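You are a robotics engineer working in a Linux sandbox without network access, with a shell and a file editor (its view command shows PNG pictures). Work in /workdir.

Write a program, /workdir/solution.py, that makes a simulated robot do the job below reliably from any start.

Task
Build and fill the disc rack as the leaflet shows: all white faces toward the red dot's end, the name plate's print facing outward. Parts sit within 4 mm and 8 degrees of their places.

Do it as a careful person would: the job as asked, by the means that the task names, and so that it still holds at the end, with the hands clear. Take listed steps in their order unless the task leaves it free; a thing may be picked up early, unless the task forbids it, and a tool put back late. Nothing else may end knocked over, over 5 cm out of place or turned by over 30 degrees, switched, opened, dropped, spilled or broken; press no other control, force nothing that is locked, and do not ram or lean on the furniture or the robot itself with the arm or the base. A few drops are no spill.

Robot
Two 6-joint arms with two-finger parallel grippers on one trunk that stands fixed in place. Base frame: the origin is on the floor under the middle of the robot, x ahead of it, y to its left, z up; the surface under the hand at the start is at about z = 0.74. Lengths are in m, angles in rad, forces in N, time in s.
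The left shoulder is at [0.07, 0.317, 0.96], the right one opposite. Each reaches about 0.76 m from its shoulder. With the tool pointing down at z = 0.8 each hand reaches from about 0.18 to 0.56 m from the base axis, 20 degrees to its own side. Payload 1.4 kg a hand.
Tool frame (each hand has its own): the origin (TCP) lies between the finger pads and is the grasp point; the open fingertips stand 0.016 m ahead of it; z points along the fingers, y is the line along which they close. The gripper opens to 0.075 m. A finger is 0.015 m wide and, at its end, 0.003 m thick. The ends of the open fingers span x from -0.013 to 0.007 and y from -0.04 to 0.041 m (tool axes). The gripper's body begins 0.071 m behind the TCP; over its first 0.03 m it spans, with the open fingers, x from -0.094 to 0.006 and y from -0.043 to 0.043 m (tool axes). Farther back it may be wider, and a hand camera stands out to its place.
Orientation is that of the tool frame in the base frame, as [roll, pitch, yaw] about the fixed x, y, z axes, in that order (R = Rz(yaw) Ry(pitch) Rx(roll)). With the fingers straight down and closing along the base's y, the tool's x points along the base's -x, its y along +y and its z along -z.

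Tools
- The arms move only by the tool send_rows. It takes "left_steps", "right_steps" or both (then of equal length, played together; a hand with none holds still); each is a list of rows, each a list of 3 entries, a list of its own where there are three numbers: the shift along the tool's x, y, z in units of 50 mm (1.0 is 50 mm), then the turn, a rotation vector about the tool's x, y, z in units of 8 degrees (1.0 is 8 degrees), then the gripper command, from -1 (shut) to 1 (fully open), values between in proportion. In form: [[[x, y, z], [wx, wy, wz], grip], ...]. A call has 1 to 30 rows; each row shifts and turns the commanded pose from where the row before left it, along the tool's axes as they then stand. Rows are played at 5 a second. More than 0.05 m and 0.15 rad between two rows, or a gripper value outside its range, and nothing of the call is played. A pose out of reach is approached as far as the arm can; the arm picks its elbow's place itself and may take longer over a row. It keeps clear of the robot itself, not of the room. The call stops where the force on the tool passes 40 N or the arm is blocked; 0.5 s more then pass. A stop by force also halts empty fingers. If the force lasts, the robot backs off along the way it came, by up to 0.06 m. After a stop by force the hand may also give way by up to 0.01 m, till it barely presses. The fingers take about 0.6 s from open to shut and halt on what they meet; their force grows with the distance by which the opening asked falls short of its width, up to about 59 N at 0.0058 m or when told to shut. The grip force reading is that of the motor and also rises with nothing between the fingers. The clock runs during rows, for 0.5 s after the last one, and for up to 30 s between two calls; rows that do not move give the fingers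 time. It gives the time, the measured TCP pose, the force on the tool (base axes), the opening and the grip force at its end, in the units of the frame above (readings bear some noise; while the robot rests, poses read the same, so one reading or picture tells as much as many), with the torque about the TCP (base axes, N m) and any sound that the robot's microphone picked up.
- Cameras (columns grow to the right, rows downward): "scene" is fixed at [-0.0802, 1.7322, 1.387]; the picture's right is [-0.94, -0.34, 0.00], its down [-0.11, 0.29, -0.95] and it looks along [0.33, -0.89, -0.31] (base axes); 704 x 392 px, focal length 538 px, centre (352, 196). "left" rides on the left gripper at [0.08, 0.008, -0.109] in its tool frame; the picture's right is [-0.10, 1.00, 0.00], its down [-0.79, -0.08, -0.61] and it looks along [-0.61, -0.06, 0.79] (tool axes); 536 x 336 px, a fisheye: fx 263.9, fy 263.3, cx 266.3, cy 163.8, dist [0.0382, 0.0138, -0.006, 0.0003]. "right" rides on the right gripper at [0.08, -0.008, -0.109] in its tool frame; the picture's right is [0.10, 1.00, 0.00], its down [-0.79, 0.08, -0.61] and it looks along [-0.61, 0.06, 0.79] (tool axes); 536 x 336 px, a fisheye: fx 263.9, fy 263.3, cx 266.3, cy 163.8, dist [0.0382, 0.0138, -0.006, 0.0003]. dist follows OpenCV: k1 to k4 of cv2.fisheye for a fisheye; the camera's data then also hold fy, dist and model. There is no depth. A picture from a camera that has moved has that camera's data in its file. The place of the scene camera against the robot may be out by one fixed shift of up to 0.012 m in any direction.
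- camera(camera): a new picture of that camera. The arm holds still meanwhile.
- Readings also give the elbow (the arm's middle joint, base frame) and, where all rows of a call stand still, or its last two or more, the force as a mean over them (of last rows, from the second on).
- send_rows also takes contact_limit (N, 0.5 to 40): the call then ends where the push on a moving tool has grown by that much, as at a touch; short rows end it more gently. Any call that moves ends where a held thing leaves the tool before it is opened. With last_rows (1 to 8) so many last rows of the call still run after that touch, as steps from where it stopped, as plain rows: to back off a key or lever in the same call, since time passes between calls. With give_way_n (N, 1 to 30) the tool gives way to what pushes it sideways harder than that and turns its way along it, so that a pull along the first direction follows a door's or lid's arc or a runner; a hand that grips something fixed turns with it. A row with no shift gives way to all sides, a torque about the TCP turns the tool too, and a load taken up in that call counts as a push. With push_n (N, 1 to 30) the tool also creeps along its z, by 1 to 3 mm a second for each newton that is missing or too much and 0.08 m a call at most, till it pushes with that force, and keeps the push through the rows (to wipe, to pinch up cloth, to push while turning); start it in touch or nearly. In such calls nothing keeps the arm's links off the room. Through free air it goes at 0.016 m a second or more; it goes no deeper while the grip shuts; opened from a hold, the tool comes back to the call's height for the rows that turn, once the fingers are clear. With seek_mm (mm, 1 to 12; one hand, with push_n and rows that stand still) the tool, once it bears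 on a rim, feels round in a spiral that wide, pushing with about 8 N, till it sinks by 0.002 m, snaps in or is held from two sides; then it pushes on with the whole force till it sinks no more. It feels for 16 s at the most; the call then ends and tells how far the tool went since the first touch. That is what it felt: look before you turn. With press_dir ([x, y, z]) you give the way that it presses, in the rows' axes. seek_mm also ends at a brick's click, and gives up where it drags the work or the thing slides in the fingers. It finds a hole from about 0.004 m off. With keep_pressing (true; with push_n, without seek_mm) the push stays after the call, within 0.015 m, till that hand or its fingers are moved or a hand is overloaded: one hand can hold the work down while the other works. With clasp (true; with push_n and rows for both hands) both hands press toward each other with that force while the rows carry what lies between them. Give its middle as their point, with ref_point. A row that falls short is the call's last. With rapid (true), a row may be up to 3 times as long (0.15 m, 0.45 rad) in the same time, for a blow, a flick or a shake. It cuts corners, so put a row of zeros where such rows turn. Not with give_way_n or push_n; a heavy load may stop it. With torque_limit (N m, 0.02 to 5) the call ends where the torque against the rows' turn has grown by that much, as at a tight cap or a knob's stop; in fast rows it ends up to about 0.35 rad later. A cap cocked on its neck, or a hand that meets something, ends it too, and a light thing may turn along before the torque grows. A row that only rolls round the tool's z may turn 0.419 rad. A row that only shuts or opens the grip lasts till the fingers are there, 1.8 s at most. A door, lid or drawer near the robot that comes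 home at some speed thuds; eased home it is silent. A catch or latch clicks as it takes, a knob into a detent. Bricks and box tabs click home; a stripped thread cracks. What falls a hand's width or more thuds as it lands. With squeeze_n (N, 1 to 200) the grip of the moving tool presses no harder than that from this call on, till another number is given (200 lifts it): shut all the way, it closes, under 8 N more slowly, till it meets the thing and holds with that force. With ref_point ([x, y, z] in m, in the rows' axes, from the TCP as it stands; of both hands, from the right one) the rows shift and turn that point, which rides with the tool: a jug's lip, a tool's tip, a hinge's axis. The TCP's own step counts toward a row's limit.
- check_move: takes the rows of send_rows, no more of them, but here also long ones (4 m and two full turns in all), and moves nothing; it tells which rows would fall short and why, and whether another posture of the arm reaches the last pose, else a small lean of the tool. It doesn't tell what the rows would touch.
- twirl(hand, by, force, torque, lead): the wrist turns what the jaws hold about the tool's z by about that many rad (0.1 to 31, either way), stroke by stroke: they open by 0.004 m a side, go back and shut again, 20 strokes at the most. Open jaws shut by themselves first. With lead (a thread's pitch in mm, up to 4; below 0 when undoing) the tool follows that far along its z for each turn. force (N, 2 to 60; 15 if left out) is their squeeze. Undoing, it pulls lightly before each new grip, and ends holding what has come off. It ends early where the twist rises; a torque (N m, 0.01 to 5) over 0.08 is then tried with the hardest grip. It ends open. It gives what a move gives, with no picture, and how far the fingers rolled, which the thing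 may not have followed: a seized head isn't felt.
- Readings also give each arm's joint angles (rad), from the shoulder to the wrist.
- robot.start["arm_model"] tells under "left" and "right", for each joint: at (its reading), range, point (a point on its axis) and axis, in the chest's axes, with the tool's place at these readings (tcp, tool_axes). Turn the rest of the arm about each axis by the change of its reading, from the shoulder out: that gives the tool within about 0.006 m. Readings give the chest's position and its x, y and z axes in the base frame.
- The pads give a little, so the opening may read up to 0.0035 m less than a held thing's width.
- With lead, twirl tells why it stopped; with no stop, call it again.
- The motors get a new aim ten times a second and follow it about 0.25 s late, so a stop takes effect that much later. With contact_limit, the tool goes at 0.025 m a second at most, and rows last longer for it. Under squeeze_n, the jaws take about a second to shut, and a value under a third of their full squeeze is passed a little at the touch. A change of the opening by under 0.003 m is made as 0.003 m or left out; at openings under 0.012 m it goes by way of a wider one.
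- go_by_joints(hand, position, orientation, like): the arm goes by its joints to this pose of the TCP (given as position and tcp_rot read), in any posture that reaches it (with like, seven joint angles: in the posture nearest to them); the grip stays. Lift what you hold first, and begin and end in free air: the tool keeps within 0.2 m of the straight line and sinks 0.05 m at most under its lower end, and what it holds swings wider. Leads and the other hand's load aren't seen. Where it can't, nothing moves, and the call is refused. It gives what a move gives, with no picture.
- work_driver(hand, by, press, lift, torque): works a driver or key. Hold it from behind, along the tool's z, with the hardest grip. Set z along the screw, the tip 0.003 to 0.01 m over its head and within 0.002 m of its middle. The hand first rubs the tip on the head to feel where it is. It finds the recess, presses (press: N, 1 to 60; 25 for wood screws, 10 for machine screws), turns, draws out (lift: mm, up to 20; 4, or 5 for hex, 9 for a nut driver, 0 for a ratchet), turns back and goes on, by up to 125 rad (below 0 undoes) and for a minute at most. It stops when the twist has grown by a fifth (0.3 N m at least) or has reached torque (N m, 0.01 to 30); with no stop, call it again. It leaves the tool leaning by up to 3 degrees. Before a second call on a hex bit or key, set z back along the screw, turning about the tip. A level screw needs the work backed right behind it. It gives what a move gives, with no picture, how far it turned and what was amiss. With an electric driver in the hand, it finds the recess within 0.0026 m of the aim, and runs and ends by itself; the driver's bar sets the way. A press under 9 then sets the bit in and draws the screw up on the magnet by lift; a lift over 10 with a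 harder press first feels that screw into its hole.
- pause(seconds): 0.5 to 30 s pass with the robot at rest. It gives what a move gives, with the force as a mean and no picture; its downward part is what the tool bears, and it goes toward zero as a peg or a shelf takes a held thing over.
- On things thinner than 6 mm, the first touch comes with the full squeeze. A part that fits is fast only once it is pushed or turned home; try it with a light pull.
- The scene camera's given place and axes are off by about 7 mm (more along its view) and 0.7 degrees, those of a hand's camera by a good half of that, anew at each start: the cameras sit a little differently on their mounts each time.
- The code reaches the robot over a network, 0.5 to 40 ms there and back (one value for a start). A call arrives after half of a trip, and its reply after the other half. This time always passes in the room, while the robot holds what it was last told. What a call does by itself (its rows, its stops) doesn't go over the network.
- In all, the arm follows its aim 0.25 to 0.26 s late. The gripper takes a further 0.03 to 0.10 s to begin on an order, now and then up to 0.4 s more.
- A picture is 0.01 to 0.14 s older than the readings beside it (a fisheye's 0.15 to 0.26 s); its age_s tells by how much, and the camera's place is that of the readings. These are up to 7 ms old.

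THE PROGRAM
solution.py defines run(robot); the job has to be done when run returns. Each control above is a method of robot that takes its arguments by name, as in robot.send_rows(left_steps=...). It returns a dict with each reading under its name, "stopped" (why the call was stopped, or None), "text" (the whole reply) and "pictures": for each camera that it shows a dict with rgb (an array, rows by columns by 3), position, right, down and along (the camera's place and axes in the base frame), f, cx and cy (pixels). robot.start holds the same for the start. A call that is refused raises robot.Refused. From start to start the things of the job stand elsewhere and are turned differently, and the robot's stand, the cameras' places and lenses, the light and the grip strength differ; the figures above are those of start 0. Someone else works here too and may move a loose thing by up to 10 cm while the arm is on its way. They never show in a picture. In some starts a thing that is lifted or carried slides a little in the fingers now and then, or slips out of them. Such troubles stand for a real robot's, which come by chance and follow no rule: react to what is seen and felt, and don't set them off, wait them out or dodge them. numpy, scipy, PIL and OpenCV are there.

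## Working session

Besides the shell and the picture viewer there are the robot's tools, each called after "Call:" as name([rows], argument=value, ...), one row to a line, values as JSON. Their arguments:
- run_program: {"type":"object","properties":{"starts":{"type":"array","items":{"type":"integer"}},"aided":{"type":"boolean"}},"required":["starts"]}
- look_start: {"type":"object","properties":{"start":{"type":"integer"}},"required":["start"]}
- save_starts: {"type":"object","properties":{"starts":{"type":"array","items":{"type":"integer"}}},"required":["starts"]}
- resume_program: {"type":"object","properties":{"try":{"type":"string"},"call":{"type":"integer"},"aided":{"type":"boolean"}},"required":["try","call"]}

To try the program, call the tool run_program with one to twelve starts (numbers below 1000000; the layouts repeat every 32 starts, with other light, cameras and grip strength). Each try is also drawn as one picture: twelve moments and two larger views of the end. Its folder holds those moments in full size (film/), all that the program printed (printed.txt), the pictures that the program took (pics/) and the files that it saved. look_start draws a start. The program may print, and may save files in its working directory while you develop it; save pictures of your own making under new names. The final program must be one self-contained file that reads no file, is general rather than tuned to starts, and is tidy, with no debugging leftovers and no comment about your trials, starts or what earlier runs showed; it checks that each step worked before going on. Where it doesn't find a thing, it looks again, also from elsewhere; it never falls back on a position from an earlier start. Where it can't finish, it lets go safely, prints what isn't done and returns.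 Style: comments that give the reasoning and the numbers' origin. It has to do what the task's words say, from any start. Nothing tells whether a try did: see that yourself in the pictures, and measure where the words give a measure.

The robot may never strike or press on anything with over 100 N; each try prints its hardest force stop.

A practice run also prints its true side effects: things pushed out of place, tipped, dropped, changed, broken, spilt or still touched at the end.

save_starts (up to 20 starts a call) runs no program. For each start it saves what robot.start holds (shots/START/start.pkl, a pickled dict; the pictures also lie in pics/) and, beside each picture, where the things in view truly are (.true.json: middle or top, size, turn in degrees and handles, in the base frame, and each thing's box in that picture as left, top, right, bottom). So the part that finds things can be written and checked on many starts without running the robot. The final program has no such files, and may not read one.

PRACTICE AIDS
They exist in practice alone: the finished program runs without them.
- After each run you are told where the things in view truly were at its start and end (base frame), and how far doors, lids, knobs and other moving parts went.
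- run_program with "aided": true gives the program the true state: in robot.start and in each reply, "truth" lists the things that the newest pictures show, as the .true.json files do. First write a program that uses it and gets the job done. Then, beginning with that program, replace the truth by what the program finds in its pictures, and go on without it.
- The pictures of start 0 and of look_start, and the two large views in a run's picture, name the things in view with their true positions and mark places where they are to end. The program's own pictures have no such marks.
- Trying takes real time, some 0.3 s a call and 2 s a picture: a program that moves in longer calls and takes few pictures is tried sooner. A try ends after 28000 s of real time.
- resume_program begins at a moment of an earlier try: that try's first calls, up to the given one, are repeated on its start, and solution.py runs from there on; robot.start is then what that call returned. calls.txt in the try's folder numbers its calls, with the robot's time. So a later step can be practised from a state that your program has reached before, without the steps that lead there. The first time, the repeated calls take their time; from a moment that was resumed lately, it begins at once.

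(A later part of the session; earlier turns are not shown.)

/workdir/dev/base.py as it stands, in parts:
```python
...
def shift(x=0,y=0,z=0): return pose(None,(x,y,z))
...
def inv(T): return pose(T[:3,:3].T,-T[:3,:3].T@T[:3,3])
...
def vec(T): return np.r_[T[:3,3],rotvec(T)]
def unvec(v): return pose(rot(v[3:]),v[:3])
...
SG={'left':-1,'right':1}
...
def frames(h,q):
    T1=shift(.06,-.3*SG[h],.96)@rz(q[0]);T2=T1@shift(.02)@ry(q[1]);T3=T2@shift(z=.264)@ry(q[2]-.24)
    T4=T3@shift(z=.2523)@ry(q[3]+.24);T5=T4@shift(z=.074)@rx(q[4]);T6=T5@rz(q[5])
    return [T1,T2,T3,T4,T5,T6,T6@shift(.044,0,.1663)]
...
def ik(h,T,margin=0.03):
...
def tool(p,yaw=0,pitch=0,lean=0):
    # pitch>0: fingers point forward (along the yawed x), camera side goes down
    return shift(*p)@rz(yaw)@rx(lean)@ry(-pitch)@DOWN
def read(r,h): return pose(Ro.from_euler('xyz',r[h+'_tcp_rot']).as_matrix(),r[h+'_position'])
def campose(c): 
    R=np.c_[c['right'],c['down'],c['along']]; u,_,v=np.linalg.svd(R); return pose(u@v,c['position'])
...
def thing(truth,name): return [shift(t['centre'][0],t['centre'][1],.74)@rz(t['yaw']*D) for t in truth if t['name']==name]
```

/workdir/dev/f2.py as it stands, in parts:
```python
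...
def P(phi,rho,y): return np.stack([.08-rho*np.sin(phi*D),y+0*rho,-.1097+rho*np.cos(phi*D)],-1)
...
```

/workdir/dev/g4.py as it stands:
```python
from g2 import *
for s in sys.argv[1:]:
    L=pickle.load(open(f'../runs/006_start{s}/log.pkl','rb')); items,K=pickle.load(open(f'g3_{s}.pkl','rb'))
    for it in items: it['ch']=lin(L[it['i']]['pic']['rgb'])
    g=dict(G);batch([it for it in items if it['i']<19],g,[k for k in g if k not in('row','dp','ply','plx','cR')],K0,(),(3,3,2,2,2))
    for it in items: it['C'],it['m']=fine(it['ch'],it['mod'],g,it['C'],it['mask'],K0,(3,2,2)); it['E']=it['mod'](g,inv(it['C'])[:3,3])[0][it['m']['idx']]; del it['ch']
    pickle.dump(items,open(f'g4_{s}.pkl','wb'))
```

View /workdir/v/m.png

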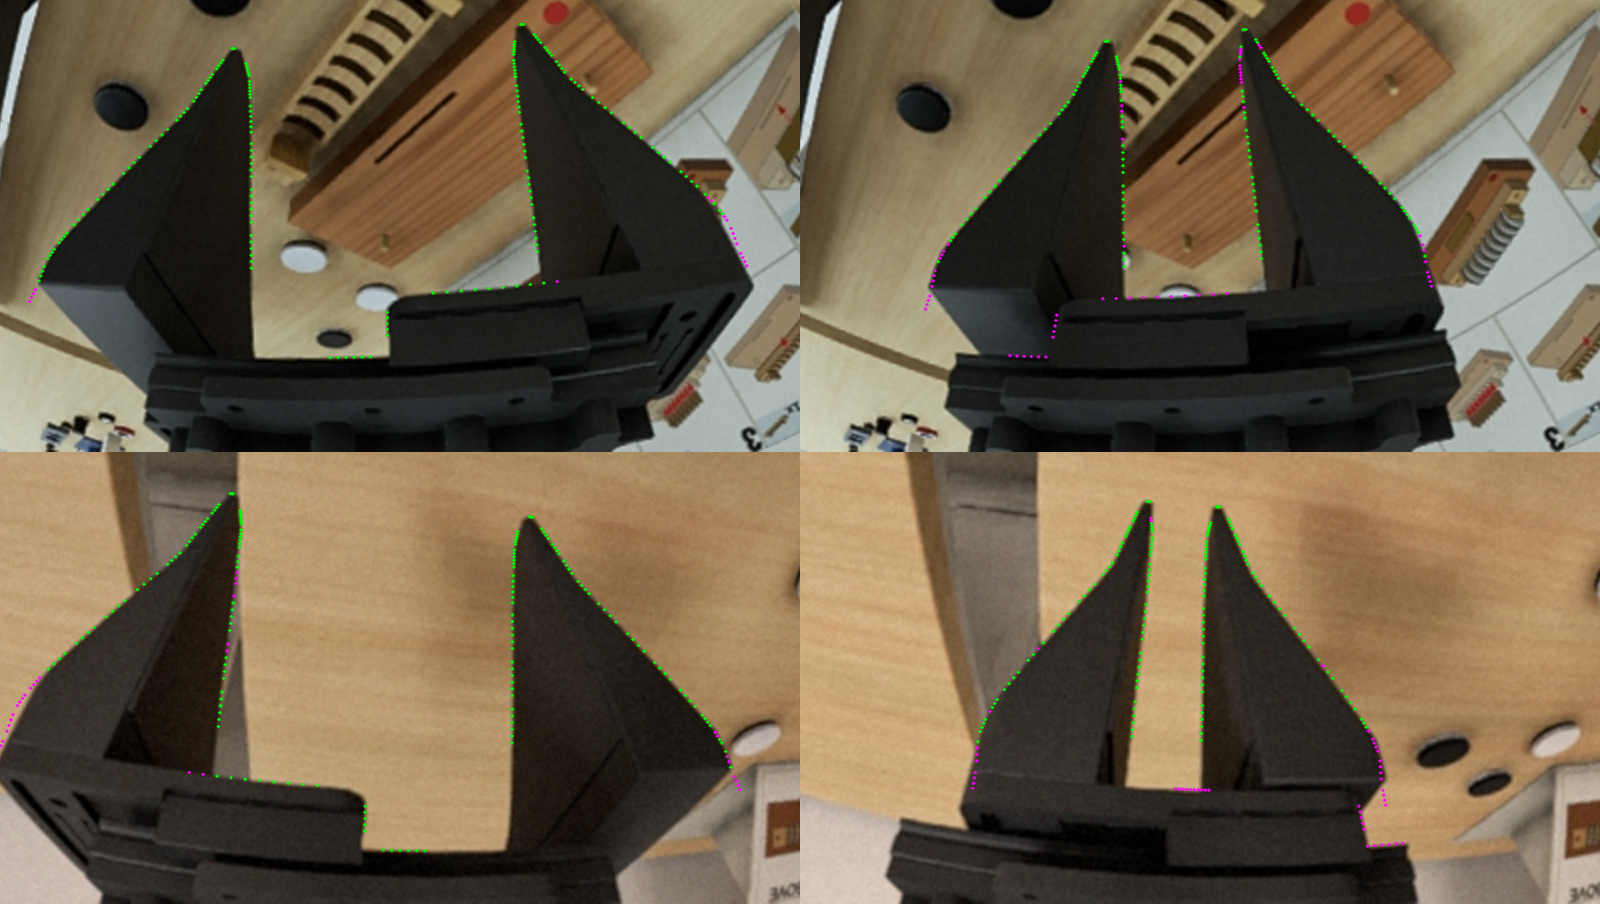

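```bash
cd /workdir/dev; export OMP_NUM_THREADS=1 OPENBLAS_NUM_THREADS=1
cat > r1.py <<'E'
from base import *
import json,glob
def truth(s):
    th={}
    for f in glob.glob(f'/workdir/shots/{s}/pics/*.true.json'):
        for t in json.load(open(f))['things']: th[(t['name'],tuple(t['centre']))]=t
    return list(th.values())
if __name__=='__main__':
  for s in range(22):
    tr=truth(s); N=thing(tr,'name plate')[0]; P=thing(tr,'rack plinth')[0]
    def need(B,z):
        o=[]
        for yaw in(0,180):
            r=None
            for tilt in sorted(range(-40,41,2),key=abs):
                ps=[p for p in range(-35,51,5) if ik('left',B@tool([0,0,z],yaw*D,p*D,tilt*D)@shift(z=-.008)) is not None]
                if ps: r=(tilt,ps[0],ps[-1]);break
            o.append(r)
        return o
    def pr(B,z,h='left'):
        ps=[p for yaw in(90,-90) for p in range(-35,56,5) if ik(h,B@tool([0,0,z],yaw*D,p*D)@shift(z=-.008)) is not None]; return (min(ps),max(ps)) if ps else None
    print(s,'plate',need(N,.03),'slot',need(P@shift(y=-.042),.04),'railplace',pr(P@shift(y=.018),.05),'railpick',pr(thing(tr,'rack rail')[0],.02),'div',pr(N@shift(-.054,-.054),.04),pr(N@shift(.054,-.12),.04))
E
python3 r1.py
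```

```text
0 plate [(4, 10, 40), (-4, -15, 10)] slot [(0, -35, 45), (0, -35, 50)] railplace (-5, 55) railpick (-35, 45) div (5, 55) (-10, 55)
1 plate [(0, -35, 20), (0, 0, 50)] slot [(0, -35, 45), (0, -35, 50)] railplace (-5, 55) railpick (-35, 55) div (0, 55) (-20, 55)
2 plate [(0, -35, -15), (0, 5, 50)] slot [(0, -35, 50), (0, -35, 35)] railplace (-10, 55) railpick (-35, 55) div (0, 55) (-25, 55)
3 plate [(0, -35, 0), (0, -20, 50)] slot [(0, -35, 50), (0, -35, 50)] railplace (15, 55) railpick (-35, 55) div (-15, 55) (-35, 55)
4 plate [(0, -35, -10), (0, 30, 50)] slot [(0, -25, 15), (0, 5, 40)] railplace (25, 55) railpick (-25, 55) div (5, 55) (-15, 55)
5 plate [(4, -25, -5), (-4, 25, 50)] slot [(0, -35, 40), (0, -20, 50)] railplace (-10, 55) railpick (-35, 55) div (10, 55) (-10, 55)
6 plate [(0, -35, 15), (0, 5, 50)] slot [(0, -35, 50), (0, -35, 25)] railplace (-10, 55) railpick (-35, 55) div (0, 55) (-20, 55)
7 plate [(12, -25, 10), (-10, 25, 40)] slot [(0, -35, 35), (0, -20, 50)] railplace (-10, 55) railpick (-35, 55) div (15, 55) (-5, 55)
8 plate [(0, -25, 40), (0, -20, 40)] slot [(0, -15, 50), (0, -35, 0)] railplace (10, 55) railpick (-35, 55) div (-5, 55) (-15, 55)
9 plate [(0, -35, 40), (0, -35, 50)] slot [(0, -35, 50), (0, -35, 35)] railplace (-20, 55) railpick (-35, 25) div (-15, 55) (-30, 55)
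10 plate [(0, -35, 0), (0, -15, 50)] slot [(0, -35, 50), (0, -35, 35)] railplace (5, 55) railpick (-35, 45) div (-10, 55) (-35, 55)
11 plate [(-28, -25, -25), (0, 10, 50)] slot [(0, -35, 50), (0, -35, 50)] railplace (15, 55) railpick (-30, 55) div (10, 55) (-25, 55)
12 plate [(0, -35, 20), (0, -20, 50)] slot [(0, -35, 50), (0, -35, 40)] railplace (-15, 55) railpick (-35, 45) div (-10, 55) (-30, 55)
13 plate [(0, -35, 50), (0, -35, 45)] slot [(8, 20, 50), (-8, -30, 0)] railplace (35, 55) railpick (-20, 55) div (-15, 55) (-25, 55)
14 plate [(0, -35, 30), (0, -10, 50)] slot [(0, -35, 45), (0, -35, 50)] railplace (0, 55) railpick (-35, 40) div (-5, 55) (-20, 55)
15 plate [(0, -35, 5), (0, 15, 50)] slot [(0, -35, 50), (0, -35, 35)] railplace (5, 55) railpick (-35, 55) div (10, 55) (-15, 55)
16 plate [(0, -35, 35), (0, -35, 50)] slot [(0, -35, 50), (0, -35, 50)] railplace (0, 55) railpick (-35, 55) div (-20, 55) (-35, 55)
17 plate [(0, -35, 25), (0, -5, 50)] slot [(0, -20, 50), (34, -25, -15)] railplace (-10, 55) railpick (-35, 55) div (0, 55) (-20, 55)
18 plate [(16, -35, -20), (-12, 50, 50)] slot [None, None] railplace (45, 55) railpick (10, 55) div (35, 55) (5, 55)
19 plate [(0, -35, 35), (0, -20, 50)] slot [(-4, -35, -35), (4, 45, 50)] railplace (15, 55) railpick (-15, 55) div (-5, 55) (-25, 55)
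20 plate [(0, -35, 25), (0, -5, 50)] slot [(0, -5, 50), (0, -35, 20)] railplace (25, 55) railpick (-35, 55) div (0, 55) (-20, 55)
21 plate [(-36, -20, -20), (0, -5, 50)] slot [(0, -35, 15), (0, 5, 50)] railplace (-5, 55) railpick (-35, 55) div (-5, 55) (-35, 55)
```

```bash
cd /workdir/dev; export OMP_NUM_THREADS=1 OPENBLAS_NUM_THREADS=1; cat > g6.py <<'E'
from vis0 import *
for s in (2,16):
    L=pickle.load(open(f'../runs/006_start{s}/log.pkl','rb')); items=[it for it in pickle.load(open(f'g4_{s}.pkl','rb')) if it['mod'] is plinth]
    for h in SG:
        Ms=np.array([vec(inv(read(e['read'],h))@campose(e['pic'])) for e in L if e['cam']==h]); print(h,np.median(Ms,0).round(5).tolist(),Ms.std(0))
        if h=='left': M=unvec(np.median(Ms,0))
    for k in range(18,41):
        r=L[k]['read'];W=items[k]['T']@inv(items[k]['C'])@inv(M);W0=campose(L[k]['pic'])@inv(M); F=frames('left',ik('left',W0))
        tau=np.array([(np.cross(W0[:3,3]-F[j][:3,3],r['left_mean force'])+r['left_ft_torque'])@F[j][:3,[2,1,1,1,0,2][j]] for j in range(6)])
        print(k,((L[k]['cmd']-L[k-1]['cmd'])[:3,3]*1e3).round(0),'rd-cmd',((W0-L[k]['cmd'])[:3,3]*1e3).round(1),'true-rd',((W[:3,3]-W0[:3,3])*1e3).round(1),tau.round(1)[:4])
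E
python3 g6.py
```

```text
left [0.07949, 0.00825, -0.10975, -0.49666, -0.54867, 1.60049] [0.0004 0.0004 0.0002 0.001  0.0008 0.0007]
right [0.07993, -0.00786, -0.1094, -0.53361, -0.4848, 1.41451] [0.0001 0.0002 0.0001 0.0005 0.0002 0.0002]
18 [  0.   0. -50.] rd-cmd [ 0.3 -0.9 -0.3] true-rd [ 3.2  0.3 -2.1] [-0.1 -0.3  0.3  0.4]
19 [ 0.  0. -2.] rd-cmd [0.3 0.  0.2] true-rd [ 3.2 -0.6 -2. ] [ 0.  -0.6 -0.3  0.1]
20 [0. 0. 2.] rd-cmd [ 0.4 -0.4 -1.3] true-rd [ 3.1 -0.1 -2.5] [-0.1  0.4  0.3  0. ]
21 [0. 0. 2.] rd-cmd [-0.  -1.2 -2.6] true-rd [ 3.5  0.5 -2.8] [0.2 0.9 0.6 0.1]
22 [0. 0. 4.] rd-cmd [ 0.5 -0.7 -2.9] true-rd [ 3.3 -0.1 -2.8] [ 0.   0.9  0.4 -0.1]
23 [ 0.  0. -6.] rd-cmd [-0.2 -0.8  0.5] true-rd [ 3.4  0.3 -2.3] [ 0.1 -0.1  0.7  0.7]
24 [0. 2. 0.] rd-cmd [ 0.1 -1.2  0.5] true-rd [ 3.1 -1.2 -2.4] [ 0.  -0.4 -0.   0.2]
25 [0. 2. 0.] rd-cmd [-0.4 -1.3 -0. ] true-rd [ 2.9 -1.2 -2.6] [-0.1 -0.2 -0.9 -0.6]
26 [0. 4. 0.] rd-cmd [-1.7 -1.  -1.5] true-rd [ 3.  -1.3 -2.8] [-0.1  0.1 -0.7 -0.7]
27 [ 0. -2.  0.] rd-cmd [-1.1 -0.6 -1. ] true-rd [ 3.2  0.2 -2.7] [ 0.1  0.4 -0.1 -0.3]
28 [ 0. -2.  0.] rd-cmd [-0.9  0.3 -0.6] true-rd [ 3.2  0.9 -2.8] [0.3 0.9 0.8 0.2]
29 [ 0. -4.  0.] rd-cmd [-0.  -0.4  0.5] true-rd [ 3.6  0.8 -2.5] [0.2 0.8 1.6 1. ]
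30 [2. 0. 0.] rd-cmd [ 0.6 -0.4  1.1] true-rd [ 3.4  0.1 -2.1] [0.  0.6 1.7 1.2]
31 [2. 0. 0.] rd-cmd [ 0.5 -0.8  1.1] true-rd [ 3.4  0.3 -2.4] [-0.1  0.5  1.6  1.2]
32 [4. 0. 0.] rd-cmd [ 1.1 -1.3  1.5] true-rd [ 3.1 -0.  -2.1] [-0.1  0.6  1.8  1.4]
33 [-2.  0.  0.] rd-cmd [ 0.9 -0.8  0.4] true-rd [ 3.2 -0.2 -2.6] [ 0.  -0.5 -1.1 -0.8]
34 [-2.  0.  0.] rd-cmd [-0.5 -1.  -1.1] true-rd [ 3.5  0.5 -3. ] [-0.  -0.3 -1.8 -1.5]
35 [-4.  0.  0.] rd-cmd [-0.5  0.1 -1.2] true-rd [ 3.2  0.3 -2.9] [ 0.1 -0.5 -1.8 -1.4]
36 [0. 0. 0.] rd-cmd [-1.2 -0.3 -1.1] true-rd [ 3.5  0.7 -3.1] [ 0.2 -0.3 -1.7 -1.3]
37 [0. 0. 0.] rd-cmd [-1.  -0.9 -1.2] true-rd [ 3.3  0.8 -2.9] [ 0.2 -0.1 -1.  -0.9]
38 [0. 0. 0.] rd-cmd [-1.2 -0.7 -1.2] true-rd [ 3.5  0.6 -2.8] [ 0.2 -0.1 -0.9 -0.7]
39 [0. 0. 0.] rd-cmd [ 1.  -0.6  0.4] true-rd [ 3.1 -0.4 -2.6] [-0.   0.3  0.5  0.3]
40 [0. 0. 0.] rd-cmd [ 0.9 -0.9  0.4] true-rd [ 3.2 -0.7 -2.6] [-0.1  0.   0.1  0. ]
left [0.07911, 0.00763, -0.10991, -0.49751, -0.54728, 1.60101] [0.0004 0.0006 0.0002 0.0008 0.0009 0.0006]
right [0.0797, -0.00775, -0.10968, -0.53378, -0.48361, 1.41447] [0.0001 0.0001 0.0001 0.001  0.0007 0.0006]
18 [  0.   0. -50.] rd-cmd [-0.7 -0.6  0.7] true-rd [-0.3  3.1 -3.9] [-0.1 -0.6 -0.5 -0.2]
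19 [ 0.  0. -2.] rd-cmd [-0.1 -0.9  0.9] true-rd [-0.4  3.2 -3.4] [ 0.1 -0.3  0.4  0.6]
20 [0. 0. 2.] rd-cmd [-0.1 -0.9 -0.8] true-rd [-0.5  3.1 -3.7] [ 0.  -0.3 -0.5 -0.4]
21 [0. 0. 2.] rd-cmd [ 0.2 -0.9 -2.1] true-rd [-0.5  3.1 -4.1] [-0.   0.9  1.1  0.6]
22 [0. 0. 4.] rd-cmd [ 0.2 -0.7 -3.1] true-rd [-0.5  3.  -4.5] [ 0.   0.9  0.4 -0.1]
23 [ 0.  0. -6.] rd-cmd [ 0.1 -0.8  0.6] true-rd [-0.2  3.  -3.9] [ 0.1 -0.6 -0.7 -0.3]
24 [0. 2. 0.] rd-cmd [-0.9 -1.3 -0.6] true-rd [-0.7  2.  -4.2] [-0.1 -0.6 -1.3 -1. ]
25 [0. 2. 0.] rd-cmd [-0.8 -1.1 -1.4] true-rd [-0.8  1.7 -4.1] [-0.2 -0.6 -1.4 -1. ]
26 [0. 4. 0.] rd-cmd [-1.6 -0.7 -1.4] true-rd [-0.9  1.7 -4.5] [-0.2 -0.5 -2.  -1.6]
27 [ 0. -2.  0.] rd-cmd [-1.1 -0.2 -0.9] true-rd [-0.4  3.  -4.4] [0.1 0.9 1.  0.5]
28 [ 0. -2.  0.] rd-cmd [-0.  -0.  -0.3] true-rd [-0.2  4.  -3.8] [0.1 0.8 1.4 1. ]
29 [ 0. -4.  0.] rd-cmd [1.1 0.2 1. ] true-rd [-0.2  3.7 -3.9] [0.3 0.7 2.  1.6]
30 [2. 0. 0.] rd-cmd [ 0.8 -0.1  0.6] true-rd [-0.3  3.5 -3.8] [0.  0.9 2.2 1.7]
31 [2. 0. 0.] rd-cmd [ 0.9 -0.3  1.4] true-rd [-0.4  3.2 -3.6] [0.  0.9 2.2 1.7]
32 [4. 0. 0.] rd-cmd [ 1.1 -0.7  1.1] true-rd [-0.3  2.4 -3.7] [-0.   0.8  2.1  1.7]
33 [-2.  0.  0.] rd-cmd [ 0.1  0.1 -0.7] true-rd [-0.4  2.5 -4.3] [ 0.  -0.5 -1.6 -1.4]
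34 [-2.  0.  0.] rd-cmd [-0.2 -0.6 -1.3] true-rd [-0.4  3.7 -4.3] [ 0.  -0.5 -2.  -1.7]
35 [-4.  0.  0.] rd-cmd [-1.3 -0.3 -1.4] true-rd [-0.5  4.  -4.5] [ 0.1 -0.5 -2.  -1.7]
36 [0. 0. 0.] rd-cmd [-0.6 -0.5 -1.7] true-rd [-0.3  4.1 -4.2] [ 0.  -0.6 -1.8 -1.5]
37 [0. 0. 0.] rd-cmd [ 0.  -0.  -0.6] true-rd [-0.   3.1 -3.8] [0.1 0.1 0.2 0.1]
38 [0. 0. 0.] rd-cmd [ 0.3 -0.5 -0.4] true-rd [-0.3  3.1 -3.9] [0.1 0.2 0.2 0.1]
39 [0. 0. 0.] rd-cmd [ 0.4  0.  -0.2] true-rd [-0.4  2.3 -4. ] [0.  0.5 0.8 0.5]
40 [0. 0. 0.] rd-cmd [ 0.8 -0.3 -0.2] true-rd [-0.7  2.2 -3.9] [-0.1  0.1  0.1  0.1]
```

```bash
cd /workdir/dev; cat > l1.py <<'E'
from r1 import *
from scipy.optimize import least_squares
def pj(c,P): p=app(inv(campose(c)),P); return p[:,:2]/p[:,2:]*c['f']+[c['cx'],c['cy']]
obs={1:[(197,294),None,(262,100),(89,93)],5:[(301,84),(451,173),(497,71),None],13:[(128,264),(275,210),(217,81),(38,88)],16:[(387,211),(516,264),(600,94),(440,86)],21:[(177,254),(309,190),(254,68),(90,108)],20:[(177,262),(295,202),(238,70),(69,108)],17:[(373,92),(478,157),(531,87),(407,16)]}
cs={s:pickle.load(open(f'../shots/{s}/start.pkl','rb'))['pictures']['scene'] for s in range(22)}
def res(x):
    w,h,a=x[:3];r=[]
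    for k,(s,o) in enumerate(obs.items()):
        p=x[3+3*k:6+3*k];P=app(shift(p[0],p[1],.741)@rz(p[2]),[[0,w/2,0],[0,-w/2,0],[h*np.sin(a),-w/2,h*np.cos(a)],[h*np.sin(a),w/2,h*np.cos(a)]]);u=pj(cs[s],P)
        r+=[u[i]-o[i] for i in range(4) if o[i]]
    return np.concatenate(r)
o=least_squares(res,np.r_[.4,.3,.5,np.tile([.6,.2,0],len(obs))]);print(o.x[:2],o.x[2]/D,o.fun.std())
for k,s in enumerate(obs): print(s,o.x[3+3*k:5+3*k],o.x[5+3*k]/D,thing(truth(s),'rack plinth')[0][:2,3])
def at(c,u,z): d=campose(c)[:3,:3]@[(u[0]-c['cx'])/c['f'],(u[1]-c['cy'])/c['f'],1]; return c['position']+d*(z-c['position'][2])/d[2]
for z in(.89,.87):print(at(cs[17],(251,174),z),at(cs[17],(210,236),z),at(cs[14],(388,250),z),at(cs[14],(523,274),z),at(cs[21],(403,235),z),at(cs[4],(515,263),z))
for z in(.85,.84,.83):print(at(cs[14],(387,276),z),at(cs[21],(402,278),z))
E
python3 l1.py
```

```text
[0.4231 0.3075] 29.53887212330298 4.924209970553902
1 [0.5958 0.1896] -7.179668839747419 [0.491 0.236]
5 [0.6246 0.1938] -2.0447930008426582 [0.504 0.235]
13 [0.7753 0.0383] -6.850016872698792 [0.655 0.172]
16 [0.6527 0.1227] 1.294696180457443 [0.493 0.187]
21 [0.6944 0.1332] 3.1773156991835196 [0.498 0.107]
20 [0.7461 0.1647] 6.912897828741254 [0.603 0.171]
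17 [0.6372 0.0631] 0.13160199288429855 [0.458 0.109]
[0.1527 0.4266 0.89  ] [-0.0689  0.4204  0.89  ] [0.1363 0.4844 0.89  ] [-0.078   0.4586  0.89  ] [0.2658 0.318  0.89  ] [0.168 0.495 0.89 ]
[0.1528 0.4344 0.87  ] [-0.0733  0.428   0.87  ] [0.1551 0.4457 0.87  ] [-0.0705  0.4186  0.87  ] [0.2833 0.2816 0.87  ] [0.1686 0.4583 0.87  ]
[0.13   0.4987 0.85  ] [0.2488 0.3512 0.85  ]
[0.1383 0.4816 0.84  ] [0.2559 0.3362 0.84  ]
[0.1467 0.4644 0.83  ] [0.2631 0.3213 0.83  ]
```

```bash
cd /workdir && ls -la . dev && cat dev/base.py
```

```text
.:
total 48
drwxr-xr-x  8 agent agent 4096 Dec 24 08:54 .
drwxr-xr-x 22 root  root  4096 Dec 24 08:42 ..
drwxr-xr-x  3 agent agent 4096 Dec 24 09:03 dev
drwxr-xr-x  2 agent agent 4096 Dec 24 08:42 pics
drwxr-xr-x  9 agent agent 4096 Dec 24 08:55 runs
drwxr-xr-x 24 agent agent 4096 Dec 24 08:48 shots
-rw-r--r--  1 agent agent 1463 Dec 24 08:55 solution.py
drwxr-xr-x  3 agent agent 4096 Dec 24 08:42 start0
-rw-r--r--  1 agent agent  844 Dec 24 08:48 summ.py
-rw-r--r--  1 agent agent  263 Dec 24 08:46 up.py
drwxr-xr-x  2 agent agent 4096 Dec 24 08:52 v

dev:
total 10216
drwxr-xr-x 3 agent agent    4096 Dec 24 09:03 .
drwxr-xr-x 8 agent agent    4096 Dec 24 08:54 ..
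drwxr-xr-x 2 agent agent    4096 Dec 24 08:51 __pycache__
-rw-r--r-- 1 agent agent    3840 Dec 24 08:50 base.py
-rw-r--r-- 1 agent agent    1079 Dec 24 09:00 f1.py
-rw-r--r-- 1 agent agent    2940 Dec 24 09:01 f2.pkl
-rw-r--r-- 1 agent agent    3359 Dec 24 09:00 f2.py
-rw-r--r-- 1 agent agent    4153 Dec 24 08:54 g1.pkl
-rw-r--r-- 1 agent agent     851 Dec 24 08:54 g1.py
-rw-r--r-- 1 agent agent    2283 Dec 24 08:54 g2.py
-rw-r--r-- 1 agent agent    1418 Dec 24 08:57 g3.py
-rw-r--r-- 1 agent agent  695633 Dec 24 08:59 g3_16.pkl
-rw-r--r-- 1 agent agent  583457 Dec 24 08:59 g3_17.pkl
-rw-r--r-- 1 agent agent  714766 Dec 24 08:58 g3_2.pkl
-rw-r--r-- 1 agent agent  692345 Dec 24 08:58 g3_21.pkl
-rw-r--r-- 1 agent agent     557 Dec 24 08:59 g4.py
-rw-r--r-- 1 agent agent 2035648 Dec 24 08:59 g4_16.pkl
-rw-r--r-- 1 agent agent 1659206 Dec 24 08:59 g4_17.pkl
-rw-r--r-- 1 agent agent 2034991 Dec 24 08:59 g4_2.pkl
-rw-r--r-- 1 agent agent 1949135 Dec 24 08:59 g4_21.pkl
-rw-r--r-- 1 agent agent    2190 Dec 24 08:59 g5.py
-rw-r--r-- 1 agent agent     864 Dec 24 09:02 g6.py
-rw-r--r-- 1 agent agent    1426 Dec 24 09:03 l1.py
-rw-r--r-- 1 agent agent     618 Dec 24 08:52 mont.py
-rw-r--r-- 1 agent agent    1106 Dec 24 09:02 r1.py
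-rw-r--r-- 1 agent agent    7757 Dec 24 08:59 vis0.py
import time, os, sys, pickle
import numpy as np, cv2
from scipy.spatial.transform import Rotation as Ro, Slerp
np.set_printoptions(precision=4,suppress=True,linewidth=170)
D=np.pi/180
def pose(R=None,p=(0,0,0)):
    T=np.eye(4)
    if R is not None: T[:3,:3]=R
    T[:3,3]=p; return T
def shift(x=0,y=0,z=0): return pose(None,(x,y,z))
def rot(v): return cv2.Rodrigues(np.asarray(v,float))[0]
def rx(a): return pose(rot([a,0,0]))
def ry(a): return pose(rot([0,a,0]))
def rz(a): return pose(rot([0,0,a]))
def inv(T): return pose(T[:3,:3].T,-T[:3,:3].T@T[:3,3])
def rotvec(R): return Ro.from_matrix(R[:3,:3]).as_rotvec()
def vec(T): return np.r_[T[:3,3],rotvec(T)]
def unvec(v): return pose(rot(v[3:]),v[:3])
def app(T,P): return np.asarray(P)@T[:3,:3].T+T[:3,3]
SG={'left':-1,'right':1}
LO=np.array([-2.58,-1.535,0.035,-1.535,-1.535,-2.059]);HI=np.array([2.58,2.059,3.054,1.535,1.535,2.059])
def canon(h,q):
    s=SG[h]; return np.array([s*q[0],q[1],q[3],q[4],s*(q[5]-np.pi/2),s*q[6]])
def frames(h,q):
    T1=shift(.06,-.3*SG[h],.96)@rz(q[0]);T2=T1@shift(.02)@ry(q[1]);T3=T2@shift(z=.264)@ry(q[2]-.24)
    T4=T3@shift(z=.2523)@ry(q[3]+.24);T5=T4@shift(z=.074)@rx(q[4]);T6=T5@rz(q[5])
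    return [T1,T2,T3,T4,T5,T6,T6@shift(.044,0,.1663)]
def fk(h,q): return frames(h,q)[-1]
def ik(h,T,margin=0.03):
    W=app(T,[-.044,0,-.1663])-[.06,-.3*SG[h],.96]
    az=np.arctan2(W[1],W[0]); R=rot([0,0,-az])@T[:3,:3]
    pitch=np.arctan2(R[0,2],R[2,2])%(2*np.pi); side=-np.arcsin(np.clip(R[1,2],-1,1)); roll=np.arctan2(R[1,0],R[1,1])
    r=np.hypot(W[0],W[1])-.02-.074*np.sin(pitch); z=W[2]-.074*np.cos(pitch)
    c=(r*r+z*z-.264**2-.2523**2)/(2*.264*.2523)
    if abs(c)>0.97: return None
    e=np.arccos(c); sh=np.arctan2(r,z)-np.arctan2(.2523*np.sin(e),.264+.2523*c)
    q=np.array([az,sh,e+.24,pitch-sh-e-.24,side,roll])
    return q if np.all(q>LO+margin) and np.all(q<HI-margin) else None
DOWN=np.diag([-1.,1,-1,1])
def tool(p,yaw=0,pitch=0,lean=0):
    # pitch>0: fingers point forward (along the yawed x), camera side goes down
    return shift(*p)@rz(yaw)@rx(lean)@ry(-pitch)@DOWN
def read(r,h): return pose(Ro.from_euler('xyz',r[h+'_tcp_rot']).as_matrix(),r[h+'_position'])
def campose(c): 
    R=np.c_[c['right'],c['down'],c['along']]; u,_,v=np.linalg.svd(R); return pose(u@v,c['position'])
class Bot:
    def __init__(s,robot):
        s.r=robot; s.last=robot.start; s.cmd={h:read(robot.start,h) for h in SG}; s.g={h:1. for h in SG}; s.log=[]
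    def T(s,h): return read(s.last,h)
    def q(s,h): return canon(h,s.last[h+'_joint angles'])
    def play(s,h,poses,g=None,**k):
        if g is not None: s.g[h]=g
        for i in range(0,len(poses),30):
            rows=[]
            for T in poses[i:i+30]:
                d=inv(s.cmd[h])@T; rows.append([(d[:3,3]/.05).tolist(),(rotvec(d)/(8*D)).tolist(),s.g[h]]); s.cmd[h]=T
            s.last=s.r.send_rows(**{h+'_steps':rows},**k)
            if s.last['stopped']: print('STOP',s.last['stopped']); s.cmd[h]=s.T(h); break
        return s.last
    def line(s,h,T,step=.03,g=None,still=0,**k):
        A=s.cmd[h]; w=rotvec(inv(A)@T); d=T[:3,3]-A[:3,3]
        n=int(max(1,np.ceil(np.linalg.norm(d)/step),np.ceil(np.linalg.norm(w)/.14)))
        return s.play(h,[pose(A[:3,:3]@rot(w*t),A[:3,3]+d*t) for t in np.arange(1,n+1)/n]+[T]*still,g,**k)
    def snap(s,cam,tag=''):
        r=s.r.camera(camera=cam); c=dict(r['pictures'][cam])
        s.log.append(dict(tag=tag,cam=cam,pic=c,truth=r.get('truth'),read={k:v for k,v in s.last.items() if k not in('pictures','text')}))
        return c
    def save(s): pickle.dump(s.log,open('log.pkl','wb'))
    def err(s,h):
        T=s.T(h);C=s.cmd[h]; return np.r_[(T[:3,3]-C[:3,3])*1e3,rotvec(T[:3,:3]@C[:3,:3].T)/D].round(2)
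def thing(truth,name): return [shift(t['centre'][0],t['centre'][1],.74)@rz(t['yaw']*D) for t in truth if t['name']==name]
```

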